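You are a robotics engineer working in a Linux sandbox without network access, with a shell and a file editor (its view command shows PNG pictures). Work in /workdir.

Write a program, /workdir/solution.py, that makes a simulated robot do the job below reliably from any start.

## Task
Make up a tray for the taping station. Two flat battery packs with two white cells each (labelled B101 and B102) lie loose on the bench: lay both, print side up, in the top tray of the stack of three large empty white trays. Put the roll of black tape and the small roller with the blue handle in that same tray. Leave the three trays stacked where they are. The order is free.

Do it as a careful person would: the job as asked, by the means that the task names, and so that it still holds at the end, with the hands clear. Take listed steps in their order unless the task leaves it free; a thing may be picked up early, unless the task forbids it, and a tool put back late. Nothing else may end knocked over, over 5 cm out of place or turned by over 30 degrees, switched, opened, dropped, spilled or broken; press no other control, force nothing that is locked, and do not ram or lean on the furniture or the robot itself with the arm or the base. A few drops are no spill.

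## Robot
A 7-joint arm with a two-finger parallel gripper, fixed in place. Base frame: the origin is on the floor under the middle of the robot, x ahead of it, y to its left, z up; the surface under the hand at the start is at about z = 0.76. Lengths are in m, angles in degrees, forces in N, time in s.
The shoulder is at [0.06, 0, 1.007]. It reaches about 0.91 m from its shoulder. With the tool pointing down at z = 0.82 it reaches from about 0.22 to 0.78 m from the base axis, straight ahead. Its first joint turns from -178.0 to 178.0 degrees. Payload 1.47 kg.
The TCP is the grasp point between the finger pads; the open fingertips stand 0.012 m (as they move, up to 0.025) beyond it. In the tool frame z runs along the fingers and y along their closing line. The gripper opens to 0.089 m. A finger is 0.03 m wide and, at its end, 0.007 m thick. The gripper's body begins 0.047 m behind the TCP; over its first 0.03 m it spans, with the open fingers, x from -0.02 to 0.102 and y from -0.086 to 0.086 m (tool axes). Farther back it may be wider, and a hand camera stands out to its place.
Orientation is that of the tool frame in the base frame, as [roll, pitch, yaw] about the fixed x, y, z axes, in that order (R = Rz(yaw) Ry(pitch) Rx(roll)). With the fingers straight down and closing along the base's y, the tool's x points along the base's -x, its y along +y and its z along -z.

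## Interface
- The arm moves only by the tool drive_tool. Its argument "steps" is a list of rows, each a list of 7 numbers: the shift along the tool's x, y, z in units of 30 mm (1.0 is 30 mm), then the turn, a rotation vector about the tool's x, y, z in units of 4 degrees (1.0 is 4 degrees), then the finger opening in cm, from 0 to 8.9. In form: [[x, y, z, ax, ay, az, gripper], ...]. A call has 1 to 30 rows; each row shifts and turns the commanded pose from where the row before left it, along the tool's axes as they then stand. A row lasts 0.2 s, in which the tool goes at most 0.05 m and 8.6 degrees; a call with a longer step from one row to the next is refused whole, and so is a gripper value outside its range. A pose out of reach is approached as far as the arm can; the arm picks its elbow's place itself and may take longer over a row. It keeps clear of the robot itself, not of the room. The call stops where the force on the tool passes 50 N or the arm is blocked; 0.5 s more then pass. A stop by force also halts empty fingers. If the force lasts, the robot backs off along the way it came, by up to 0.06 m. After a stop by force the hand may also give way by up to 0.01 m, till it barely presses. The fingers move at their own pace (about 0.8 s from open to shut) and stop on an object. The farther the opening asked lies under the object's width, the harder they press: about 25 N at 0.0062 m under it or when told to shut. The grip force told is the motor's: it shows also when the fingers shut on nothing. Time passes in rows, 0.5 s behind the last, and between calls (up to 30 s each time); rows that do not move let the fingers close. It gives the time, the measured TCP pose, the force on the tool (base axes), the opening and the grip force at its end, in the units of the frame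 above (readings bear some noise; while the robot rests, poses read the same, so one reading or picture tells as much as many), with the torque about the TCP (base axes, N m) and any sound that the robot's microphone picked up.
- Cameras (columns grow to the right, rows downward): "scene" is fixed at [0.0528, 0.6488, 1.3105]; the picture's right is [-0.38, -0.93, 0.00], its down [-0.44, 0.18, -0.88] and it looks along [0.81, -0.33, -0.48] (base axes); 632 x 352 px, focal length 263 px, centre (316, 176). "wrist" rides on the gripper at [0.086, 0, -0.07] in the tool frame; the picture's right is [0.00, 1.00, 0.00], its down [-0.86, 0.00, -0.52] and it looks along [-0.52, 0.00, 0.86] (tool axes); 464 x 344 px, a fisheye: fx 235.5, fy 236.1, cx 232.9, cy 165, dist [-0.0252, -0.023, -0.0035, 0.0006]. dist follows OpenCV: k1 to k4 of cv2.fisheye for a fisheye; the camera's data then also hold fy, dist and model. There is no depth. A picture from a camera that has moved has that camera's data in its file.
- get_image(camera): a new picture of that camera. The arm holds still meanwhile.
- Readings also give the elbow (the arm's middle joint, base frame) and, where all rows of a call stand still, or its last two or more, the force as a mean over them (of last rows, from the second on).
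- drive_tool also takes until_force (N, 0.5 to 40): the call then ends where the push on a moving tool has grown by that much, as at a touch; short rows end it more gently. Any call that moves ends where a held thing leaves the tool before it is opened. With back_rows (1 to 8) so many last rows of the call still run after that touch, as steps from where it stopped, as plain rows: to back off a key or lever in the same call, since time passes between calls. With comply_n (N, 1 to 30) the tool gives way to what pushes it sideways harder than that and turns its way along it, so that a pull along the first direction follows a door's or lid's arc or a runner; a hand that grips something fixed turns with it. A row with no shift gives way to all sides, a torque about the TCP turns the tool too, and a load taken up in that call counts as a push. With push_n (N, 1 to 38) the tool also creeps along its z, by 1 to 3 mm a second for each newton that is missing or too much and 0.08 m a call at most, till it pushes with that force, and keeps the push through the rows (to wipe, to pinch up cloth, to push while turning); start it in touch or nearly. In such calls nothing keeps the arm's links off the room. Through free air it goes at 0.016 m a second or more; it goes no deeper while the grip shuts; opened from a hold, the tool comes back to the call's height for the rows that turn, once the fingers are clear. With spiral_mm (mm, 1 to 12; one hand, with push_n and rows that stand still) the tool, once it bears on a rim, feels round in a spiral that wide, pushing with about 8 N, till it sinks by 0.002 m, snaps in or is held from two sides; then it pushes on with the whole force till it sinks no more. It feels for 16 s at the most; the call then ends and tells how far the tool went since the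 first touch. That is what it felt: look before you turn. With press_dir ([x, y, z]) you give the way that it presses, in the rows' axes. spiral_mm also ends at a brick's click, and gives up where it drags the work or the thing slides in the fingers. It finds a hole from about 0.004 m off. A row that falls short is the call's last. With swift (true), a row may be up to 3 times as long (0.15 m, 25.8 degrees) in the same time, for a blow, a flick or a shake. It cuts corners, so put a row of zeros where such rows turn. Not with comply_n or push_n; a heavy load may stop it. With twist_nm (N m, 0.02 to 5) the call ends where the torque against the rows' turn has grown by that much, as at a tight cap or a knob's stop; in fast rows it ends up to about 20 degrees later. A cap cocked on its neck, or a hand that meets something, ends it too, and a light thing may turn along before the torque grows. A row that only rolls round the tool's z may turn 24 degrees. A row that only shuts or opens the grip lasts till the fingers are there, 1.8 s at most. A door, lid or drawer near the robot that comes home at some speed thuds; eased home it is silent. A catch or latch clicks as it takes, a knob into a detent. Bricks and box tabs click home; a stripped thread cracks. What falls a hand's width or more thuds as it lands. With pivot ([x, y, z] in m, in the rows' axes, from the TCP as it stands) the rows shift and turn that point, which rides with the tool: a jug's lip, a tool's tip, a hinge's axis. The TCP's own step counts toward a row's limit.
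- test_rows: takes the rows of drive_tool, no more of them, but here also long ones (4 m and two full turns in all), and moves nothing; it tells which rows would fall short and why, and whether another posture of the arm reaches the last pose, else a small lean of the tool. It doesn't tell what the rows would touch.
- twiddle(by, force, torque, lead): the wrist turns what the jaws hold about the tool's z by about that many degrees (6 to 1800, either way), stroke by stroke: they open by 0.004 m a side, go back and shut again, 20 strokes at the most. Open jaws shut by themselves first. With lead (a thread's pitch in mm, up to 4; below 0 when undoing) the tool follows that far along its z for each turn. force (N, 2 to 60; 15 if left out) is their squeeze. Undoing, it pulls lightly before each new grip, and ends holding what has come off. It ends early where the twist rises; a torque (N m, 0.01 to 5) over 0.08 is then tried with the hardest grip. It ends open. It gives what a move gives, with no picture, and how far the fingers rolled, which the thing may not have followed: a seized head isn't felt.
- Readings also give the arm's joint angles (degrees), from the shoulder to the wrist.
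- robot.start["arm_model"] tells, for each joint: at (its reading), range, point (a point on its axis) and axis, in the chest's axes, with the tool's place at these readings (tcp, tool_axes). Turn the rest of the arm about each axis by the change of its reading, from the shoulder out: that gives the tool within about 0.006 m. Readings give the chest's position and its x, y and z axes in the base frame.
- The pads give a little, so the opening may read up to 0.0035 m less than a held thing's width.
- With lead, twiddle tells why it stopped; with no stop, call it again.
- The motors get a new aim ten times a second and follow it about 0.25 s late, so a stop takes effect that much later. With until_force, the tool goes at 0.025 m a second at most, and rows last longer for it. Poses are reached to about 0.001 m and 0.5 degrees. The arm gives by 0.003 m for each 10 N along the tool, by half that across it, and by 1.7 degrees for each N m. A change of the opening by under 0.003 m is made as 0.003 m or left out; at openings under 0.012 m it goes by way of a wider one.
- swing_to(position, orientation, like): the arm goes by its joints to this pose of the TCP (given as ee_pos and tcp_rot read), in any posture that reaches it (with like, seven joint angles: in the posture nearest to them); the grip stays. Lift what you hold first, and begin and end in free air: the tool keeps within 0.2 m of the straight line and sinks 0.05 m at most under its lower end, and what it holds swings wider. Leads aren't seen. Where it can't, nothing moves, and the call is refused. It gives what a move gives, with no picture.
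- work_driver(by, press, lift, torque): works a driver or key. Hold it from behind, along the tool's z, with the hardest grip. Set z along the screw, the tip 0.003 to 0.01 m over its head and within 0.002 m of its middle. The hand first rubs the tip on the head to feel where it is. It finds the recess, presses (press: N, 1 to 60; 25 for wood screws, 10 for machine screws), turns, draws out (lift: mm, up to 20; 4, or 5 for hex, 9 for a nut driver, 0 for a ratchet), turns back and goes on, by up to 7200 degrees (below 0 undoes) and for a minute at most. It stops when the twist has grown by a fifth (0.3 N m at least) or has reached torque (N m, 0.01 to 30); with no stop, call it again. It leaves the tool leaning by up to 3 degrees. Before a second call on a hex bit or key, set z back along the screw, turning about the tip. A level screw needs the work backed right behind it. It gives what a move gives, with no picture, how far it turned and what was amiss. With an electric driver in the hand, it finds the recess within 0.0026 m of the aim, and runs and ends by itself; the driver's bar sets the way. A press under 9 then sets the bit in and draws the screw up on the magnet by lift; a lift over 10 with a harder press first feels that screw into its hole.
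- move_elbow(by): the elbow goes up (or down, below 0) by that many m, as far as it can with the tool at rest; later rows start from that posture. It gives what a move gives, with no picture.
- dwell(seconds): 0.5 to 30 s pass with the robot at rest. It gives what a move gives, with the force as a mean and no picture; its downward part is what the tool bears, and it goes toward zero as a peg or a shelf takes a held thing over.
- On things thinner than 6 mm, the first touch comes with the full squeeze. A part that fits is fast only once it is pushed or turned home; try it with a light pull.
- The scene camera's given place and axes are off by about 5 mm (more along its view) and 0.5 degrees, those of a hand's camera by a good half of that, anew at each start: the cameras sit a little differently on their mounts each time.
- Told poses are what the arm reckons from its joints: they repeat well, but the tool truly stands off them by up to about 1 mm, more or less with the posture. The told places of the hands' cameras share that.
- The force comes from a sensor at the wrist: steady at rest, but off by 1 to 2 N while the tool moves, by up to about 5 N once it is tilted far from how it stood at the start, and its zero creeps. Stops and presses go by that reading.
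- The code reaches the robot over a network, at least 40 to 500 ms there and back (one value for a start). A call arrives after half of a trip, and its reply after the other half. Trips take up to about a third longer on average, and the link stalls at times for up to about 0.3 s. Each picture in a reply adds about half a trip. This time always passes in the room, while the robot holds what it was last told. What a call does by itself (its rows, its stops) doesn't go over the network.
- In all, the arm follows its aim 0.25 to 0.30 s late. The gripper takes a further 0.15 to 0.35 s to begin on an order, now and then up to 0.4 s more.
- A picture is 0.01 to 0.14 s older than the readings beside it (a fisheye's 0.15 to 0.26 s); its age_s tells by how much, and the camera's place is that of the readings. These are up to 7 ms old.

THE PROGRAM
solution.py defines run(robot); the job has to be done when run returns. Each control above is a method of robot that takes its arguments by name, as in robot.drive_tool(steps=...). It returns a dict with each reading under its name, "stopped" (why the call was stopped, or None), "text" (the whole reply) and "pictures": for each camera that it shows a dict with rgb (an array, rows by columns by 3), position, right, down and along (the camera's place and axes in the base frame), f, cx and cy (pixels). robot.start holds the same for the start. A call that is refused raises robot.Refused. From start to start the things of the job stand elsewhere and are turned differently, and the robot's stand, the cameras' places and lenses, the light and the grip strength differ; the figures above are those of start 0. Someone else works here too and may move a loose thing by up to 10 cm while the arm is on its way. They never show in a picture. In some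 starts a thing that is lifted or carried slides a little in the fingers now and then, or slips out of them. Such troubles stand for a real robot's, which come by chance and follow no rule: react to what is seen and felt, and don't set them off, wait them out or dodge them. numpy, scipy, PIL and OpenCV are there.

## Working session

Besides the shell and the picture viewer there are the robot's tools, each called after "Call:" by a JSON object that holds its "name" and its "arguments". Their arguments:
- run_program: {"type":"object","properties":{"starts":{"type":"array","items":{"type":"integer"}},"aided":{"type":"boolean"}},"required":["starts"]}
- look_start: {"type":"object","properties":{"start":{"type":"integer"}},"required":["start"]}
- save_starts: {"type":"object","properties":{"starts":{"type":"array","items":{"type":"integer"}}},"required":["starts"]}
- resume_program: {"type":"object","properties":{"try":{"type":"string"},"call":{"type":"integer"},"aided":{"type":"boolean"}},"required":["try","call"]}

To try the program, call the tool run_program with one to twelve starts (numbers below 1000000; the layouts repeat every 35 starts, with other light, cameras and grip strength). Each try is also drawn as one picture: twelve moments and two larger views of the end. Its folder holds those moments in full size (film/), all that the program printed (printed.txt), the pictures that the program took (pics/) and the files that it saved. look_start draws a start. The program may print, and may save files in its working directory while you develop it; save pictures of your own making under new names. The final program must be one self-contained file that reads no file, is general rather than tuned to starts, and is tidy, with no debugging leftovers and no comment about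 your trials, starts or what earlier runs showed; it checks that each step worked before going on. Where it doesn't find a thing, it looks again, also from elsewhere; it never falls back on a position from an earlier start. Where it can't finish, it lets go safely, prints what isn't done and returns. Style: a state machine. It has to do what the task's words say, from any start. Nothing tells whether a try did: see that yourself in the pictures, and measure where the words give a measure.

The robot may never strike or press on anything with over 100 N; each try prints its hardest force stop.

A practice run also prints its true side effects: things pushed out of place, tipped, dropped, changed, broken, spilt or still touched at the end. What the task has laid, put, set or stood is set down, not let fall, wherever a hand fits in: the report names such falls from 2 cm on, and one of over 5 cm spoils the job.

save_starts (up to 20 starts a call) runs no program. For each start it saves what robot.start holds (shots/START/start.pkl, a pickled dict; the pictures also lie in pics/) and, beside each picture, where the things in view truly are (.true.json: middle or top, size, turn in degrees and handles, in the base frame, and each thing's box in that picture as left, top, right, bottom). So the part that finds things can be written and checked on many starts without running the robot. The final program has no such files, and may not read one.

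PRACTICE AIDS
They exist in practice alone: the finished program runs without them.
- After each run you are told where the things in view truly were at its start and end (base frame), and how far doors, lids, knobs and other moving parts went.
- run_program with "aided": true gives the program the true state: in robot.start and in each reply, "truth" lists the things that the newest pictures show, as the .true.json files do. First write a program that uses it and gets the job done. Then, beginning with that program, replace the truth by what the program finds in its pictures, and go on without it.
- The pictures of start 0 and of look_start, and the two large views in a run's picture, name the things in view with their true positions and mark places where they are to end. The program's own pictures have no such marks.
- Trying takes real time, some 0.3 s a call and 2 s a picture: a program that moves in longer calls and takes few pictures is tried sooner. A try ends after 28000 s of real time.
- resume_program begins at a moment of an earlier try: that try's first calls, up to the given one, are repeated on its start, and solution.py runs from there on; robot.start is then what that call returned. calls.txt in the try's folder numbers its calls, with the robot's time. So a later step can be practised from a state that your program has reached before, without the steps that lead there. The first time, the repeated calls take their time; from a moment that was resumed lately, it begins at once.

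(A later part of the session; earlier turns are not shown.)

```bash
cd /workdir && ls && wc -l p*.py && cat mk.sh && cat p1_base.py
```

```text
__pycache__
b1.py
b2.py
b3.py
dbg.py
dev.py
e1.py
e2.py
e3.py
e4.py
e5.py
e6.py
e7.py
e8.py
ed.py
fake.py
grid.py
last.py
lib0.py
mk.sh
mont.py
p1.bak
p1_base.py
p2.bak
p2_vision.py
p3.bak
p3_push.py
p4.bak
p4_job.py
pics
runs
shots
slip.py
solution.py
start0
t1.py
t2.py
t3.py
t5.py
t6.py
t7.py
t8.py
tab.py
te.py
tp.py
tv.py
tv2.py
tw.py
v
vv.py
vv2.py
  377 p1_base.py
  294 p2_vision.py
  221 p3_push.py
  519 p4_job.py
 1411 total
#!/bin/bash
cd /workdir; cat p1_base.py p2_vision.py p3_push.py p4_job.py "$@" > solution.py; python3 -m py_compile solution.py && wc -l solution.py
"""Make up a tray: two battery packs, a roll of tape and a roller go into the top tray.

The tape and the roller are gripped from above. A pack is wider than the jaws, so it is
pushed round and part way over the bench's edge, taken by its faces, stood on its far edge
in a pocket of the tray and let down on the lower finger.

Lengths are in m and angles in radians. The bench frame has its origin on the front edge,
before the tray's middle: u runs to the right, v away from the robot, and z up from the top.
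"""
from collections import Counter
from dataclasses import dataclass, replace
from enum import Enum, auto
from itertools import cycle, product

import cv2
import numpy as np
from scipy import ndimage
from scipy.optimize import least_squares, minimize
from scipy.spatial.transform import Rotation

rad = np.radians
RIGHT, AWAY, UP = np.eye(3)

NOMINAL_TOP = 0.76
FULLY_OPEN = 0.089
FINGER_HALF_WIDTH = 0.015
FINGER_THICKNESS = 0.0063
MAST = np.array([-0.105, 0.17, 0.0])
STAND_MIDDLE = np.array([0.01, 0.04, NOMINAL_TOP])
STAND_HALF = (0.15, 0.17)
CAMERA_MOUNT = np.array([0.086, 0.0, -0.07])


class Setback(Exception):
    """A step did not work; the state machine decides what to try next."""


class Dropped(Setback):
    """The held thing has left the fingers."""


# ---------------------------------------------------------------- geometry

def unit(vector):
    vector = np.asarray(vector, float)
    return vector / np.linalg.norm(vector)


def wrap(angle, period=2 * np.pi):
    return (angle + period / 2) % period - period / 2


def heading(azimuth):
    return np.array([np.cos(azimuth), np.sin(azimuth), 0.0])


def azimuth_of(vector):
    return float(np.arctan2(vector[1], vector[0]))


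def spin(angle):
    """Rotation about the vertical."""
    c, s = np.cos(angle), np.sin(angle)
    return np.array([[c, -s, 0.0], [s, c, 0.0], [0.0, 0.0, 1.0]])


def turn(rotation_vector):
    return Rotation.from_rotvec(rotation_vector).as_matrix()


def turn_vector(matrix):
    return Rotation.from_matrix(matrix).as_rotvec()


def at_height(point, z):
    return np.array([point[0], point[1], z])


def along_line(corners, count):
    """Evenly spaced points on the line through the corners."""
    lengths = np.concatenate([[0], np.cumsum(np.linalg.norm(np.diff(corners, axis=0), axis=1) + 1e-6)])
    return np.column_stack([np.interp(np.linspace(0, lengths[-1], count), lengths, column)
                            for column in np.transpose(corners)])


def from_above(azimuth, lean=0.0):
    """Tool axes with a level closing line; fingers and camera lean out towards the azimuth."""
    x = heading(azimuth) * np.cos(lean) + UP * np.sin(lean)
    z = heading(azimuth) * np.sin(lean) - UP * np.cos(lean)
    return np.column_stack([x, np.cross(z, x), z])


def from_side(azimuth, dip, side):
    """Tool axes with one finger over the other; side 1 has the camera on the left."""
    z = heading(azimuth) * np.cos(dip) - UP * np.sin(dip)
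    y = side * (heading(azimuth) * np.sin(dip) + UP * np.cos(dip))
    return np.column_stack([np.cross(y, z), y, z])


def tip_length(opening):
    """How far the fingertips stand beyond the TCP."""
    return float(np.interp(opening, [0.0, 0.02, 0.04, 0.06, 0.08, 0.089],
                           [0.0245, 0.0253, 0.0243, 0.0213, 0.0157, 0.012]))


# ---------------------------------------------------------------- the arm

class Kinematics:
    """The arm's own model, used to choose postures and the ways between them."""

    EASE = np.array([0.0, 0.0, 1.0, 0.0, 0.5, 0.0, 0.0])
    WRIST_SEEDS = rad([(0, 45), (0, -30), (-90, 80), (90, 80)])

    def __init__(self, start):
        model = start["arm_model"]
        chest, origin = np.array(start["chest axes"]).T, np.array(start["chest position"])
        self.zero = rad(model["at"])
        self.low, self.high = rad(model["range"]).T
        self.points = np.array(model["point"]) @ chest.T + origin
        self.axes = np.array([unit(chest @ axis) for axis in model["axis"]])
        self.skews = [np.cross(np.eye(3), axis) for axis in self.axes]
        self.tcp = chest @ model["tcp"] + origin
        self.tool = turn(turn_vector(chest @ np.array(model["tool_axes"]).T))
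        self.shoulder = self.points[0]
        self.high[0] = azimuth_of(MAST - self.shoulder)
        elbow, wrist = self.points[[3, 5]]
        self.stretch = np.linalg.norm(elbow - self.shoulder) + np.linalg.norm(wrist - elbow)
        self.wrist_offset = np.linalg.norm(np.cross(self.tcp - wrist, self.tool[:, 2]))
        self.hand_length = (self.tcp - wrist) @ self.tool[:, 2]

    def forward(self, joints):
        """The TCP's place and axes, its Jacobian and the places of the joints."""
        axes, shift = np.eye(3), np.zeros(3)
        places, directions = [], []
        for point, axis, skew, angle in zip(self.points, self.axes, self.skews, joints - self.zero):
            places.append(axes @ point + shift)
            directions.append(axes @ axis)
            axes = axes @ (np.eye(3) + np.sin(angle) * skew + (1 - np.cos(angle)) * skew @ skew)
            shift = places[-1] - axes @ point
        place, places, directions = axes @ self.tcp + shift, np.array(places), np.array(directions)
        jacobian = np.vstack([np.cross(directions, place - places).T, directions.T])
        return place, axes @ self.tool, jacobian, places

    def spare_reach(self, place, axes):
        """By how much the arm is short of being stretched out at this pose."""
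        flange = place - self.hand_length * axes[:, 2] - self.shoulder
        along = flange @ axes[:, 2]
        across = np.sqrt(max(flange @ flange - along ** 2, 0.0))
        return self.stretch - np.hypot(along, across - self.wrist_offset)

    def mast_gap(self, places):
        """The forearm's point nearest to the mast, and the level vector from the mast to it."""
        elbow, wrist = places[[3, 5]]
        level = at_height(wrist - elbow, 0.0)
        point = elbow + (wrist - elbow) * np.clip((MAST - elbow) @ level / (level @ level + 1e-9), 0, 1)
        return point, at_height(point - MAST, 0.0)

    def strain(self, joints, jacobian, places):
        """Residuals that keep the elbow up, the joints off their limits and the arm off the mast; their slopes."""
        over = joints - np.clip(joints, self.low + 0.3, self.high - 0.3)
        point, gap = self.mast_gap(places)
        close = min(np.linalg.norm(gap) - 0.15, 0.0)
        widening = (np.arange(7) < 4) * (np.cross(jacobian[3:].T, point - places) @ unit(gap)) if close else np.zeros(7)
        slopes = np.vstack([np.diag(self.EASE), np.diag(6.0 * (over != 0)), 30 * widening])
        return np.concatenate([self.EASE * joints, 6.0 * over, [30 * close]]), slopes

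    def solve(self, place, axes, seed, relax=25):
        """A posture for the pose near the seed, eased for some steps; None if there is none."""
        joints = np.array(seed, float)
        for step in range(relax + 30):
            here, here_axes, jacobian, places = self.forward(joints)
            strain, slopes = self.strain(joints, jacobian, places)
            jacobian[3:] *= 0.3
            error = np.concatenate([place - here, 0.3 * turn_vector(axes @ here_axes.T)])
            if step >= relax and np.linalg.norm(error) < 3e-4:
                free = np.linalg.norm(self.mast_gap(places)[1]) > 0.08
                return joints if free and self.low[6] + 0.08 < joints[6] < self.high[6] - 0.08 else None
            weight = 1e-4 * (step < relax)
            damping = (2e-5 + weight + 0.1 * error @ error) * np.eye(7)
            change = np.linalg.solve(jacobian.T @ jacobian + weight * slopes.T @ slopes + damping,
                                     jacobian.T @ error - weight * slopes.T @ strain)
            joints += change / max(1.0, np.abs(change).max() / 0.5)
            joints[:6] = np.clip(joints[:6], self.low[:6] + 0.08, self.high[:6] - 0.08)
            joints[6] = wrap(joints[6])
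        return None

    def postures(self, place, axes):
        """Postures for the pose as (cost, joints), the easiest first."""
        bearing = azimuth_of(place - self.hand_length * axes[:, 2] - self.shoulder)
        found = []
        for roll, bend in self.WRIST_SEEDS:
            seed = np.array([min(bearing, 1.5), 0.5, 0.0, 1.9, roll, bend, 0.0])
            rest = self.forward(seed)[1].T @ axes
            seed[6] = np.arctan2(rest[1, 0] - rest[0, 1], rest[0, 0] + rest[1, 1])
            joints = self.solve(place, axes, seed)
            if joints is not None and self.forward(joints)[3][3, 2] > self.shoulder[2] - 0.02:
                if all(np.abs(joints - other).max() > 0.3 for _, other in found):
                    found.append((float(np.sum(self.strain(joints, *self.forward(joints)[2:])[0] ** 2)), joints))
        return sorted(found, key=lambda entry: entry[0])

    def track(self, first, last, poses, stiffness):
        """Smooth postures along the poses; stiffness weighs tilts about the tool's x, y, z."""
        count = len(poses)
        path = np.linspace(first, last, count + 2)
        bends = 2 * np.eye(count) - np.eye(count, k=1) - np.eye(count, k=-1)
        for _ in range(30):
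            matrix = np.kron(bends, np.eye(7)) + 0.1 * np.eye(7 * count)
            pull = path[:-2] - 2 * path[1:-1] + path[2:]
            for i, (place, axes) in enumerate(poses):
                here, here_axes, jacobian, places = self.forward(path[i + 1])
                weights = np.diag(stiffness) @ axes.T
                strain, slopes = self.strain(path[i + 1], jacobian, places)
                rows = np.vstack([60 * jacobian[:3], weights @ jacobian[3:], 0.2 * slopes])
                error = np.concatenate([60 * (place - here),
                                        weights @ turn_vector(axes @ here_axes.T), -0.2 * strain])
                matrix[7 * i:7 * i + 7, 7 * i:7 * i + 7] += rows.T @ rows
                pull[i] += rows.T @ error
            change = np.linalg.solve(matrix, pull.ravel()).reshape(count, 7)
            path[1:-1] += change / max(1.0, np.abs(change).max() / 0.25)
            path[1:-1] = np.clip(path[1:-1], self.low + 0.06, self.high - 0.06)
            if np.abs(change).max() < 0.005:
                break
        return path

    def thin_out(self, path, tolerance):
        """The postures of a path that straight joint moves need to stay within the tolerance."""
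        def marks(joints):
            place, axes, _, _ = self.forward(joints)
            return place + 0.08 * np.vstack([np.zeros(3), axes.T])

        wanted = [marks(joints) for joints in path]
        kept, i = [], 0
        while i < len(path) - 1:
            j = len(path) - 1
            while j > i + 1 and any(np.abs(marks(joints) - wanted[i + k]).max() > tolerance for k, joints
                                    in enumerate(np.linspace(path[i], path[j], j - i + 1))):
                j -= 1
            kept.append(path[j])
            i = j
        return kept


class Arm:
    """Moves in the bench frame, each checked against the readings."""

    def __init__(self, robot):
        self.robot = robot
        self.model = Kinematics(robot.start)
        self.origin, self.frame = NOMINAL_TOP * UP, np.eye(3)
        self.grip = min(robot.start["opening"], FULLY_OPEN)
        self.least_hold = None
        self._read(robot.start)

    def _read(self, reply):
        self.joints = rad(reply["joint angles"])
        self.opening = reply["opening"]
        self.force = self.frame.T @ reply["ft_force"]
        self.measured = self.frame.T @ (np.array(reply["ee_pos"]) - self.origin)
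        self.place = self.measured
        self.axes = self.frame.T @ Rotation.from_euler("xyz", reply["tcp_rot"], degrees=True).as_matrix()
        stopped = reply["stopped"] or ""
        if self.least_hold is not None and self.opening < self.least_hold:
            self.least_hold = None
            raise Dropped("it slipped out of the fingers")
        return stopped

    def _call(self, control, **arguments):
        try:
            return self._read(control(**arguments))
        except self.robot.Refused as refusal:
            raise Setback(f"a move was refused: {refusal}") from refusal

    def move_frame(self, origin, angle):
        """Put the frame's origin at a point of the present frame and turn it by the angle."""
        self.origin, self.frame = self.origin + self.frame @ origin, self.frame @ spin(angle)
        self.place, self.axes = spin(-angle) @ (self.place - origin), spin(-angle) @ self.axes

    def in_base(self, place, axes):
        return self.origin + self.frame @ place, self.frame @ axes

    def in_bench(self, place, axes):
        return self.frame.T @ (place - self.origin), self.frame.T @ axes

    @property
    def shoulder(self):
        return self.frame.T @ (self.model.shoulder - self.origin)

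    def bearing(self, place):
        return azimuth_of(place[:2] - self.shoulder[:2])

    def spare_reach(self, place, axes):
        return self.model.spare_reach(*self.in_base(place, axes))

    def postures(self, place, axes):
        return self.model.postures(*self.in_base(place, axes))

    def posture_for(self, pose, then=(), nearness=0.03):
        """An easy posture for the pose, near the present one, from which the further poses can be followed."""
        options = sorted(self.postures(*pose),
                         key=lambda option: option[0] + nearness * np.sum((option[1] - self.joints) ** 2))
        if not options:
            raise Setback("the pose is out of reach")
        return next((joints for _, joints in options if self.follow(joints, then) is not None), options[0][1])

    def follow(self, joints, poses):
        """The posture that the arm drifts into along the poses; None if it can't keep to them."""
        for pose in poses:
            before, joints = joints, self.model.solve(*self.in_base(*pose), joints, relax=0)
            if joints is None or np.abs(joints - before).max() > 1.2:
                return None
        return joints

    def _rows(self, poses, step, swivel):
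        rows, reached = [], []
        place, axes = self.place, self.axes
        for goal, goal_axes in poses:
            twist = turn_vector(axes.T @ goal_axes)
            count = int(max(1, np.ceil(np.linalg.norm(goal - place) / step),
                            np.ceil(np.linalg.norm(twist) / swivel)))
            shift = (goal - place) / count
            for _ in range(count):
                row = [*(axes.T @ shift / 0.03), *(twist / count / rad(4)), min(100 * self.grip, 8.9)]
                rows.append([float(value) for value in row])
                place, axes = place + shift, axes @ turn(twist / count)
                reached.append((place, axes))
        return rows, reached

    def can_glide(self, poses):
        rows, _ = self._rows(poses, 0.03, rad(15))
        return "fall short" not in self.robot.test_rows(steps=rows[:30])["text"]

    def glide(self, poses, step=0.025, swivel=rad(7), touch=None):
        """Go through the poses on straight lines. True if a touch of that force ended it."""
        rows, reached = self._rows(poses, step, swivel)
        options = {} if touch is None else {"until_force": touch}
        for first in range(0, len(rows), 30):
            axes_before = self.axes
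            stopped = self._call(self.robot.drive_tool, steps=rows[first:first + 30], **options)
            place, axes = reached[first:first + 30][-1]
            if "as much as was asked" in stopped:
                if np.allclose(axes, axes_before, atol=1e-6):
                    self.axes = axes
                return True
            if stopped or np.linalg.norm(self.measured - place) > 0.006:
                raise Setback(f"the hand did not get there ({stopped or 'it fell short'})")
            self.place, self.axes = place, axes
        return False

    def shift(self, by, **options):
        return self.glide([(self.place + by, self.axes)], **options)

        if abs(opening - self.grip) > 1e-4 or abs(opening - self.opening) > 0.003:
            self.grip = opening
            place, axes = self.place, self.axes
            rows, _ = self._rows([(place, axes)] * 3, 1.0, 1.0)
            if not self._call(self.robot.drive_tool, steps=rows):
                self.place, self.axes = place, axes

    def swing(self, joints, via=(), stiffness=(0.2, 0.2, 0.0), tolerance=0.045):
        """Go to the posture by the joints, the TCP keeping to straight lines through the via points."""
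        goal, goal_axes = self.in_bench(*self.model.forward(joints)[:2])
        twist = turn_vector(self.axes.T @ goal_axes)
        poses = [self.in_base(place, self.axes @ turn(share * twist))
                 for place, share in zip(along_line([self.place, *via, goal], 16), np.linspace(0, 1, 16))]
        path = self.model.track(self.joints, joints, poses[1:-1], stiffness)
        for posture in self.model.thin_out(path, tolerance):
            place, axes = self.model.forward(posture)[:2]
            pose = {"position": place.tolist(),
                    "orientation": Rotation.from_matrix(axes).as_euler("xyz", degrees=True).tolist()}
            try:
                stopped = self._read(self.robot.swing_to(**pose, like=np.degrees(posture).tolist()))
            except self.robot.Refused:
                stopped = self._call(self.robot.swing_to, **pose)
            if stopped:
                raise Setback(f"the swing was stopped ({stopped})")
            self.place, self.axes = self.in_bench(place, axes)
```

```bash
cd /workdir && cat p2_vision.py
```

```text
# ---------------------------------------------------------------- the things and how they look

GREY = np.array([1, 1, 1], np.float32) / 3
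WARMTH = np.array([1, 0, -1], np.float32)
REDNESS = np.array([1, -1, 0], np.float32)

TRAY_FLOOR = 0.029
TRAY_DIVIDER = 0.038
TRAY_RIM = 0.043
POCKET_HALF = (0.130, 0.089)
POCKET_OFFSET = 0.0933
LEAD_MIDDLE = (0.074, 0.061)
LEAD_HALF = (0.007, 0.014)
FINGER_CORNERS = np.array([(0.015, 0.051, 0.0), (0.015, 0.051, 0.012), (0.015, 0.0445, 0.012),
                           (-0.015, 0.0445, 0.012), (-0.015, 0.0445, -0.02)])


def within(x, y, half_x, half_y):
    return (np.abs(x) < half_x) & (np.abs(y) < half_y)


def tray_pattern(x, y, _):
    """The white rim against the dark top."""
    return np.select([within(x, y, 0.112, 0.164), within(x, y, 0.136, 0.188), within(x, y, 0.16, 0.212)],
                     [np.nan, 1.0, 0.0], np.nan)


def pack_pattern(x, y, on_bench):
    """Two white cells, a dark bar between them and a dark strip along them; on the bench, dark all round."""
    cells = within(np.abs(x) - 0.0497, y + 0.005, 0.0392, 0.041)
    glossy = within(x - 0.051, y - 0.04, 0.034, 0.009)
    used = within(x, y + 0.0048, 0.103, 0.0522) if on_bench else within(x, y - 0.002, 0.082, 0.044)
    return np.where(used & ~glossy, cells, np.nan)


def tape_pattern(x, y, _):
    """The tan core."""
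    radius = np.hypot(x, y)
    return np.select([np.abs(radius - 0.0187) < 0.0024, radius < 0.03], [1.0, 0.0], np.nan)


def roller_pattern(x, y, _):
    """The blue handle and the orange wheel."""
    return np.select([within(x + 0.028, y, 0.041, 0.008), within(x - 0.065, y, 0.013, 0.0115),
                      within(x - 0.004, y, 0.08, 0.017)], [-1.0, 1.4, 0.0], np.nan)


@dataclass(frozen=True, eq=False)
class Kind:
    """A thing's outline, and its pattern: in which colour mix, how high, how fine, how alike."""
    half: tuple
    rounding: float
    pattern: object
    channel: object
    height: float
    pitch: float
    turns: object
    likeness: float
    contrast: float


TRAY = Kind((0.1425, 0.195), 0.0, tray_pattern, GREY, TRAY_RIM, 0.01, rad(range(0, 180, 6)), 0.68, 0.25)
PACK = Kind((0.095, 0.0475), 0.0, pack_pattern, GREY, 0.0055, 0.004, rad(range(0, 360, 6)), 0.7, 0.2)
TAPE = Kind((0.031, 0.031), 0.031, tape_pattern, WARMTH, 0.019, 0.0016, [0.0], 0.55, 0.04)
ROLLER = Kind((0.078, 0.016), 0.0, roller_pattern, WARMTH, 0.011, 0.004, rad(range(0, 360, 8)), 0.76, 0.1)


@dataclass(frozen=True, eq=False)
class Outline:
    """A rectangle with rounded corners, lying level."""
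    middle: np.ndarray
    yaw: float
    half: tuple
    rounding: float = 0.0

    @property
    def on_bench(self):
        return self.middle[2] < 0.002

    @property
    def on_tray(self):
        return self.middle[2] > TRAY_FLOOR - 0.002

    def point(self, x, y, z=0.0):
        return self.middle + np.stack(np.broadcast_arrays(x, y, z), axis=-1) @ spin(self.yaw).T

    def part(self, middle, half, z=0.0):
        return Outline(self.point(*middle, z), self.yaw, half)

    def distance(self, points):
        """From the points to the outline, seen from above; below zero inside."""
        own = (points[..., :2] - self.middle[:2]) @ spin(self.yaw)[:2, :2]
        x, y = np.moveaxis(np.abs(own) - self.half + self.rounding, -1, 0)
        return np.hypot(np.maximum(x, 0), np.maximum(y, 0)) + np.minimum(np.maximum(x, y), 0) - self.rounding

    def border(self):
        """Points all round the outline."""
        ring = np.array([(x, y) for x in np.linspace(-1, 1, 5) for y in np.linspace(-1, 1, 5)
                         if max(abs(x), abs(y)) == 1])
        outward = ring / np.linalg.norm(ring, axis=1, keepdims=True)
        return self.point(*(ring * (np.array(self.half) - self.rounding) + self.rounding * outward).T)


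def clearance(points, outlines):
    return np.min([np.ones(points.shape[:-1])] + [outline.distance(points) for outline in outlines], axis=0)


def lattice(half, pitch):
    return np.meshgrid(*[pitch * np.arange(-np.ceil(reach / pitch), np.ceil(reach / pitch) + 1) for reach in half])


def compare(total, seen, picture, used, pattern):
    """Correlation and contrast of a picture against a pattern, and the share of it in sight."""
    count = np.maximum(total(seen, used), 1.0)
    picture_mean, pattern_mean = total(picture, used) / count, total(seen, pattern) / count
    both = total(picture, pattern) / count - picture_mean * pattern_mean
    picture_spread = np.maximum(total(picture ** 2, used) / count - picture_mean ** 2, 1e-4)
    pattern_spread = np.maximum(total(seen, pattern ** 2) / count - pattern_mean ** 2, 0.05)
    return both / np.sqrt(picture_spread * pattern_spread), both / pattern_spread, count / used.sum()


def masked(values):
    return np.isfinite(values).astype(np.float32), np.nan_to_num(values).astype(np.float32)


# ---------------------------------------------------------------- seeing

class View:
    """A picture of the hand camera, read at points of the bench frame."""

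    FIELD = 1.05

    def __init__(self, picture, arm, offset, white):
        axes = np.column_stack([picture["right"], picture["down"], picture["along"]])
        place, self.axes = arm.in_bench(np.array(picture["position"]), axes)
        self.place = place + arm.axes @ offset
        self.lens, self.white = picture, white
        self.whole = (picture["rgb"] / white).astype(np.float32)
        hand = np.zeros(self.whole.shape[:2], np.uint8)
        inner, tip = arm.opening / 2 - 0.004, tip_length(arm.opening) + 0.003
        finger = [(x, y, z) for x in (-0.019, 0.019)
                  for y, z in [(inner, tip), (inner + 0.016, tip), (inner, -0.03), (inner + 0.03, -0.03)]]
        body = [(x, y, z) for x, z in [(0.016, -0.022), (-0.03, -0.06)] for y in (0.0, 0.03, 0.06, 0.1)]
        for corners in (finger, body):
            for side in (1, -1):
                pixels = self.project(arm.place + (np.array(corners) * [1, side, 1]) @ arm.axes.T)[0]
                cv2.fillConvexPoly(hand, cv2.convexHull(pixels.astype(np.int32)), 1)
        self.clear = np.where(hand[..., None], np.float32(np.nan), self.whole)

    def project(self, points):
        """The pixels of the points and their angles off the fisheye's axis."""
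        lens, local = self.lens, (points - self.place) @ self.axes
        across = np.hypot(local[..., 0], local[..., 1]) + 1e-9
        angle = np.arctan2(across, local[..., 2])
        scale = angle * np.polyval([*lens["dist"][::-1], 1.0], angle ** 2) / across
        return local[..., :2] * scale[..., None] * [lens["f"], lens["fy"]] + [lens["cx"], lens["cy"]], angle

    def colours(self, points, with_hand=False):
        """The colours at a grid of points; NaN where a point is out of sight."""
        pixels, angle = self.project(points)
        pixels[angle > self.FIELD] = -10
        return cv2.remap(self.whole if with_hand else self.clear, pixels.astype(np.float32), None,
                         cv2.INTER_LINEAR, borderValue=(np.nan,) * 3)

    def patch(self, outline, pitch):
        return self.colours(outline.point(*lattice(outline.half, pitch)))

    def darkening(self, points, directions, reach, pitch, with_hand=False):
        """How far from each point, along its direction, the picture darkens most, and how steeply."""
        steps = np.arange(-reach, reach, pitch)
        grey = self.colours(points[:, None] + steps[:, None] * directions[:, None], with_hand) @ GREY
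        slope = np.nan_to_num(ndimage.gaussian_filter1d(grey, 3.0, order=1, mode="nearest"))
        return steps[slope.argmin(axis=1)], -slope.min(axis=1)

    def find(self, kind, area, in_sight=0.8):
        """The things of a kind with their middles in the area and lying at its height, best first."""
        x, y = lattice([np.hypot(*kind.half) * 1.12 - 0.5 * kind.rounding] * 2, kind.pitch)
        points = area.point(*lattice(np.array(area.half) + x.max(), kind.pitch), kind.height)
        plan = masked(self.colours(points) @ kind.channel)
        scores = []
        for yaw in kind.turns:
            c, s = np.cos(yaw), np.sin(yaw)
            likeness, contrast, share = compare(lambda a, b: cv2.matchTemplate(a, b, cv2.TM_CCORR), *plan,
                                                *masked(kind.pattern(c * x + s * y, c * y - s * x, area.on_bench)))
            scores.append(likeness * (share > in_sight) * (contrast > 0.7 * kind.contrast))
        best, turns = np.max(scores, axis=0), np.argmax(scores, axis=0)
        middles = points[len(x) // 2:, len(x) // 2:][:best.shape[0], :best.shape[1]] - kind.height * UP
        found = {}
        for _ in range(4):
            peak = np.unravel_index(best.argmax(), best.shape)
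            if best[peak] < 0.8 * kind.likeness:
                break
            guess = Outline(middles[peak], area.yaw + kind.turns[turns[peak]], kind.half, kind.rounding)
            best[guess.distance(middles) < min(kind.half)] = 0
            thing, likeness, contrast, _ = self._refine(kind, guess)
            if likeness > kind.likeness and contrast > kind.contrast and self._is_whole(kind, thing):
                found[self._lead_side(thing) if kind is PACK and not thing.on_tray else thing] = likeness
        return sorted(found, key=found.get, reverse=True)

    def misses(self, kind, thing):
        """Whether enough of the thing's place is in sight to tell that it lies there no longer."""
        seen, likeness, _, share = self._refine(kind, thing)
        return share > 0.45 and (likeness < 0.8 * kind.likeness or np.linalg.norm(seen.middle - thing.middle) > 0.007)

    def clutter(self, known):
        """Outlines of the other bright or orange things on the bench."""
        pitch = 0.005
        points = Outline(np.array([self.place[0], 0.22, 0.0]), 0.0, (0.6, 0.2)).point(*lattice((0.6, 0.2), pitch))
        plan = np.nan_to_num(self.colours(points))
        mask = ((plan @ GREY > 0.55) | (plan @ WARMTH > 0.25)) & (clearance(points, known) > 0.01)
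        mask = cv2.morphologyEx(mask.astype(np.uint8), cv2.MORPH_CLOSE, np.ones((3, 3)))
        outlines = []
        for contour in cv2.findContours(mask, cv2.RETR_EXTERNAL, cv2.CHAIN_APPROX_SIMPLE)[0]:
            middle, size, angle = cv2.minAreaRect(contour)
            if min(size) * pitch > 0.06 and cv2.contourArea(contour) > 0.4 * np.prod(size):
                outlines.append(Outline(points[0, 0] + pitch * at_height(middle, 0.0), rad(angle), pitch * np.array(size) / 2))
        return outlines

    def _refine(self, kind, guess):
        pitch, size = kind.pitch / 4, np.hypot(*kind.half)
        x, y = lattice(np.array(kind.half) * 1.2, pitch)
        pattern = masked(kind.pattern(x, y, guess.on_bench))
        plan = self.patch(guess.part((0, 0), np.array(kind.half) * 1.2 + 16 * pitch, kind.height), pitch) @ kind.channel

        def rate(change):
            rotation = spin(change[2] * pitch / size)[:2, :2]
            shift = change[:2] + np.array(plan.shape[::-1]) // 2 - rotation @ (np.array(x.shape[::-1]) // 2)
            cut = cv2.warpAffine(plan, np.column_stack([rotation, shift]), x.shape[::-1],
                                 flags=cv2.INTER_LINEAR | cv2.WARP_INVERSE_MAP, borderValue=np.nan)
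            return compare(np.vdot, *masked(cut), *pattern)

        simplex = np.vstack([np.zeros(3), 2 * np.eye(3)])
        change = minimize(lambda change: -rate(change)[0], np.zeros(3), method="Nelder-Mead", bounds=[(-12, 12)] * 3,
                          options={"initial_simplex": simplex, "xatol": 0.1, "fatol": 1e-3}).x
        thing = Outline(guess.point(*change[:2] * pitch), guess.yaw + change[2] * pitch / size,
                        kind.half, kind.rounding)
        return thing, *rate(change)

    def _is_whole(self, kind, thing):
        """A pattern may match by one part alone: a roller also needs its handle, a pack its bar and cells."""
        def patch(x, y, half):
            return self.patch(thing.part((x, y), half, kind.height), 0.002)

        if kind is ROLLER:
            handle = patch(-0.028, 0.0, (0.035, 0.005))
            return np.mean(handle[..., 2] > 1.25 * handle[..., 0] + 0.05) > 0.4
        if kind is PACK:
            left, bar, right = (patch(x, -0.005, (0.004, 0.034)) @ GREY for x in (-0.02, 0.0, 0.02))
            return np.mean(np.fmin(left, right) > bar + 0.25) > 0.55
        return True

    def _lead_side(self, pack):
        """The cells look alike either way round: the red lead and the printed codes tell which it is."""
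        def evidence(way):
            def spread(middle, half, channel, low, high):
                values = self.patch(way.part(middle, half, PACK.height), 0.001) @ channel
                if np.isfinite(values).mean() < 0.7:
                    return np.nan
                return np.nanpercentile(values, high) - np.nanpercentile(values, low)

            return np.array([3 * spread((0.074, 0.054), (0.014, 0.006), REDNESS, 30, 92),
                             spread((-0.075, -0.034), (0.008, 0.007), GREY, 10, 90),
                             spread((0.024, -0.034), (0.008, 0.007), GREY, 10, 90)])

        turned = Outline(pack.point(0.0, -0.01), pack.yaw + np.pi, pack.half)
        return max(pack, turned, key=lambda way: np.nansum(evidence(way) - [0.12, 0.06, 0.06]))

    def camera_offset(self, arm):
        """How far the camera sits off its told place, from the open fingers' outline against white."""
        points, inward = [], []
        for side in (1, -1):
            corners = arm.place + (FINGER_CORNERS * [1, side, 1]) @ arm.axes.T
            for first, last in zip(corners, corners[1:]):
                for point in np.linspace(first, last, 9)[2:-2]:
                    normal = unit(np.cross(last - first, point - self.place))
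                    points.append(point)
                    inward.append(normal * np.sign(normal @ (corners.mean(axis=0) - point)))
        inward = np.array(inward)
        gaps, _ = self.darkening(np.array(points), inward, 0.006, 0.0001, with_hand=True)
        fit = least_squares(lambda offset: inward @ offset + gaps, np.zeros(3), loss="soft_l1", f_scale=3e-4, gtol=1e-14)
        return arm.axes.T @ fit.x

    def front_edge(self, near, far):
        """The line where the light floor gives way to the dark top, as v over u; None if not in sight."""
        u = self.place[0] + self.place[2] * np.linspace(-1.5, 1.5, 100)
        points = np.column_stack([u, np.full_like(u, (near + far) / 2), np.zeros_like(u)])
        gaps, steepness = self.darkening(points, np.tile(AWAY, (len(u), 1)), (far - near) / 2, 0.0007)
        u, v = u[steepness > 0.008], (points[:, 1] + gaps)[steepness > 0.008]
        lines = [np.abs(v - v[i] - slope * (u - u[i])) < 0.003
                 for i in range(len(u)) for slope in np.arange(-0.2, 0.2, 0.005)]
        on_line = max(lines, key=np.sum, default=np.zeros(0))
        return np.poly1d(np.polyfit(u[on_line], v[on_line], 1)) if on_line.sum() >= 18 else None
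```

```bash
cd /workdir && cat p3_push.py
```

```text
# ---------------------------------------------------------------- planning

SPARE_REACH = 0.01
LEANS = rad([0, 15, 30, 45])
UTMOST_LEANS = rad([55, 65])
OVERHANG = 0.032
EDGE_OPENING = 0.03
RUN_UP = 0.06
LEVEL_HOVER = 0.17
RAKE_OPENING = 0.06
LANDING_GAP = 0.012
LANE_PITCH = 0.02
LANES = LANE_PITCH * np.arange(-35, 36)


def standing(foot, azimuth, lean, opening):
    """The pose from above in which the fingertips' lowest edge is at the foot."""
    axes = from_above(azimuth, lean)
    return foot - axes @ [-FINGER_HALF_WIDTH, 0.0, tip_length(opening)], axes


def astride(point, azimuth, lean, width):
    """The pose from above in which the pads hold a low thing at this point of the surface."""
    heel = FINGER_HALF_WIDTH * (1 - lean / rad(45))
    return standing(point - heel * heading(azimuth) + 0.002 * UP, azimuth, lean, width)


def raised(pose, by):
    return pose[0] + by * UP, pose[1]


def finger_marks(point, azimuth, opening):
    """Points that outline both fingers, seen from above."""
    return np.array([point + x * heading(azimuth) + side * (opening / 2 + y) * heading(azimuth + np.pi / 2)
                     for x, y in [(-0.015, 0.007), (0.0, 0.014), (0.015, 0.007)] for side in (1, -1)])


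def edge_pose(arm, point, azimuth):
    """The level pose with the fingertips at a point of the bench's edge, the camera outward."""
    axes = from_side(azimuth, 0.0, 1 if point[0] < arm.shoulder[0] else -1)
    return at_height(point, PACK.height / 2) - tip_length(EDGE_OPENING) * axes[:, 2], axes


def open_lanes(arm):
    """For each lane to the edge, whether the level hand gets to its end beside the robot's stand."""
    middle, axes = arm.in_bench(STAND_MIDDLE, np.eye(3))
    stand = Outline(middle, azimuth_of(axes[:, 0]), STAND_HALF)

    def is_open(u):
        before, there = (edge_pose(arm, np.array([u, v, 0.0]), np.pi / 2) for v in (-RUN_UP, 0.0))
        return (stand.distance(np.linspace(before[0], before[0] - 0.32 * AWAY, 7)).min() > 0.08
                and arm.spare_reach(*there) > 2 * SPARE_REACH
                and all(arm.postures(*raised(before, height)) for height in (0.0, LEVEL_HOVER)))

    return np.array([abs(u) > TRAY.half[0] + PACK.half[0] + 0.05 and is_open(u) for u in LANES])


def as_point(number):
    return np.stack([number.real, number.imag, np.zeros(np.shape(number))], axis=-1)


class PushPlanner:
    """Finds strokes that bring a pack over the edge, lead first. Places and turns are complex numbers."""

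    GYRATION = 0.085
    SLANT = rad(18)
    SQUARE = rad(8)
    FAR_LEAN = rad(45)
    PITCH = 0.005
    BEAM = 100

    def __init__(self, arm, obstacles, lanes):
        self.arm = arm
        self.shoulder = complex(*arm.shoulder[:2])
        u, v = lattice((1.2, 0.5), self.PITCH)
        self.corner = complex(u[0, 0], v[0, 0])
        self.room_map = clearance(as_point(u + 1j * v), obstacles)
        self.upright_reach, self.leaning_reach = self._reach(0.0), self._reach(self.FAR_LEAN)
        self.lane_gaps = LANE_PITCH * np.where(lanes, 1 - ndimage.distance_transform_edt(lanes),
                                               ndimage.distance_transform_edt(~lanes))
        long, short = PACK.half
        contacts = [(x - 1j * short, 1j) for x in (-0.074, -0.04, 0.0, 0.04, 0.074)]
        contacts += [(x + 1j * short, -1j) for x in (-0.074, -0.04, 0.0, 0.04)]
        contacts += [(side * long + 1j * y, -side) for side in (1, -1) for y in (-0.027, 0.0, 0.027)]
        strokes = [(*contact, slant) for contact in contacts for slant in (0.0, self.SLANT, -self.SLANT)]
        contact, self.normal, slant = np.array(strokes).T[..., None]
        force = self.normal * np.exp(1j * slant)
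        rate = (contact.conj() * force).imag / self.GYRATION ** 2
        travel = 0.015 * np.arange(11) / np.abs(force + 1j * rate * contact)
        self.slants = np.abs(slant[:, 0])
        self.turns = np.exp(1j * rate * travel)
        self.shifts = force * travel * np.exp(0.5j * rate * travel) * np.sinc(rate * travel / (2 * np.pi))
        self.fingers = self.shifts + self.turns * (contact - FINGER_THICKNESS * self.normal)
        self.fingers[:, :1] -= LANDING_GAP * self.normal
        border = Outline(np.zeros(3), 0.0, PACK.half).border() @ [1, 1j, 0]
        self.border = np.append(border, complex(*np.add(LEAD_MIDDLE, LEAD_HALF)))

    def _reach(self, lean):
        under = at_height(self.arm.shoulder, 0.0)
        return max(radius for radius in np.arange(0.4, 1.0, 0.01)
                   if self.arm.spare_reach(*standing(under + radius * RIGHT, 0.0, lean, 0.0)) > SPARE_REACH)

    def _room(self, places):
        cell = (places - self.corner) / self.PITCH + 0.5 + 0.5j
        rows, columns = self.room_map.shape
        return self.room_map[np.clip(cell.imag.astype(int), 0, rows - 1), np.clip(cell.real.astype(int), 0, columns - 1)]

    def _borders(self, places, turns):
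        return places[..., None] + turns[..., None] * self.border

    def _pack_room(self, places, turns):
        return self._room(self._borders(places, turns)).min(axis=-1)

    def _off_lane(self, places):
        """How far the places are from an open lane; below zero among the open lanes."""
        return np.interp(places.real, LANES, self.lane_gaps)

    def _lined_up(self, places, turns, slack=0.0):
        """Whether one straight pull with two fingers brings the pack over the edge from there."""
        landing = places + 1j * (PACK.half[1] + LANDING_GAP)
        good = (np.abs(np.angle(-turns)) < self.SQUARE) & (self._off_lane(places) < slack)
        good &= places.imag > PACK.half[1] - OVERHANG
        for i in np.flatnonzero(good):
            lane = np.linspace(places[i], places[i].real + 0.02j, 5)
            good[i] = (self._pack_room(lane, np.full(5, turns[i])).min() > 0.015 - slack
                       and self._room(landing[i] + np.array([0.045, -0.045]) + [[0], [0.03j]]).min() > 0.012 - slack
                       and self._rake_lean(landing[i], slack) is not None)
        return good

    def _rake_lean(self, landing, slack):
        for lean in LEANS:
            pose = standing(as_point(landing), np.pi / 2, lean, RAKE_OPENING)
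            if self.arm.spare_reach(*pose) > 2 * SPARE_REACH - slack:
                return lean
        return None

    def can_take(self, pack, edge):
        overhang = edge - pack.point(0.0, PACK.half[1])[1]
        return (overhang > OVERHANG - 0.007 and abs(wrap(pack.yaw - np.pi)) < 1.3 * self.SQUARE
                and self._off_lane(complex(*pack.middle[:2])) < 0.02)

    def next_stroke(self, pack, edge):
        """The next stroke's opening, its poses from the landing on, and where it should leave the pack."""
        place, facing = np.array([complex(*pack.middle[:2])]), np.exp([1j * pack.yaw])
        if self._lined_up(place, facing, slack=0.01)[0]:
            landing = place[0] + 1j * (PACK.half[1] + LANDING_GAP)
            lean = self._rake_lean(landing, 0.01)
            end = landing.real + 1j * (edge - OVERHANG + 2 * PACK.half[1] + 0.002 * np.tan(lean))
            poses = [standing(as_point(foot), np.pi / 2, lean, RAKE_OPENING) for foot in (landing, end)]
            return RAKE_OPENING, poses, Outline(as_point(end - 1j * PACK.half[1]), np.pi, PACK.half)
        for margin in (0.015, 0.003):
            stroke = self._search(place, facing, margin)
            if stroke is not None:
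                after = Outline(as_point(place[0] + facing[0] * self.shifts[tuple(stroke)]),
                                pack.yaw + np.angle(self.turns[tuple(stroke)]), PACK.half)
                return 0.0, self._poses(place[0], facing[0], *stroke), after
        raise Setback("no way to push the pack to the edge")

    def nudge(self, pack, trespass):
        """The poses of the stroke, on a side that rests on the tray's walls, that best gets the pack off them.

        trespass tells for points how far they lie beyond the foot of those walls."""
        place, facing = complex(*pack.middle[:2]), np.exp(1j * pack.yaw)
        corners = self._borders(place + facing * self.shifts, facing * self.turns)[..., :-1]
        fingers = place + facing * self.fingers
        costs = np.linalg.norm(np.maximum(trespass(as_point(corners)) + 0.012, 0), axis=-1)
        costs += 0.002 * np.arange(costs.shape[1]) + 0.03 * self.slants[:, None]
        usable = trespass(as_point(fingers[:, :1])) > LANDING_GAP + FINGER_THICKNESS - 0.006
        costs = np.where(usable & (np.abs(fingers - self.shoulder) < self.leaning_reach), costs, np.inf)[:, 1:6]
        if np.isinf(costs.min()):
            raise Setback("no way to push the pack off the tray's walls")
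        contact, length = np.unravel_index(costs.argmin(), costs.shape)
        return self._poses(place, facing, contact, length + 1)

    def _poses(self, place, facing, contact, length):
        feet = as_point(place + facing * self.fingers[contact, :length + 1])
        bearing = self.arm.bearing(feet.mean(axis=0))
        if np.abs(feet @ [1, 1j, 0] - self.shoulder).max() > self.upright_reach:
            return [standing(foot, bearing, self.FAR_LEAN, 0.0) for foot in feet]
        along = np.unwrap(np.angle(1j * facing * self.normal[contact] * self.turns[contact, :length + 1]))
        along += wrap(along.mean() - bearing, np.pi) + bearing - along.mean()
        return [standing(foot - FINGER_HALF_WIDTH * heading(azimuth), azimuth, 0.0, 0.0)
                for foot, azimuth in zip(feet, along)]

    def _search(self, places, turns, margin):
        """Beam search over strokes; gives the contact and the length of the best plan's first one."""
        costs, firsts = np.zeros(1), None
        for _ in range(9):
            start, facing = places[:, None, None], turns[:, None, None]
            places, turns = start + facing * self.shifts, facing * self.turns
            fingers = start + facing * self.fingers
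            across = 1j * FINGER_HALF_WIDTH * turns * self.normal
            room, radius = self._pack_room(places, turns), np.abs(fingers - self.shoulder)
            good = room > np.minimum(margin, room[..., :1] - self.PITCH / 2)
            good &= places.imag > np.minimum(0.045, start.imag - 0.001)
            good &= np.minimum(self._room(fingers + across), self._room(fingers - across)) > margin + 0.008
            good &= (radius < self.leaning_reach) & (fingers[..., :1].imag > 0.008)
            good = np.logical_and.accumulate(good, axis=-1)
            good[..., 0] = False
            parent, contact, length = np.nonzero(good)
            leaning = np.maximum.accumulate(radius, axis=-1)[good] > self.upright_reach
            places, turns = places[good], turns[good]
            costs = (costs[parent] + 0.03 * length + 0.3 * leaning + self.slants[contact]
                     + 10 * np.maximum(0.03 - room[good], 0)
                     + 10 * np.maximum(0.005 - self._borders(places, turns).imag.min(axis=-1), 0))
            firsts = np.column_stack([contact, length]) if firsts is None else firsts[parent]
            askew = np.abs(np.angle(-turns))
            order = np.argsort(costs + 2 * askew + 12 * np.maximum(self._off_lane(places) + 0.015, 0)
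                               + 6 * np.maximum(np.abs(places + 0.06j - self.shoulder) - self.upright_reach, 0))
            cells = np.column_stack([places.real / 0.02, places.imag / 0.02, np.angle(-turns) / 0.15]).round()
            kept = order[np.sort(np.unique(cells[order], axis=0, return_index=True)[1])]
            places, turns, costs, firsts = places[kept], turns[kept], costs[kept], firsts[kept]
            done = self._lined_up(places, turns)
            if done.any():
                return firsts[done.argmax()]
            if not len(kept):
                break
            places, turns = places[:self.BEAM], turns[:self.BEAM]
        return None
```

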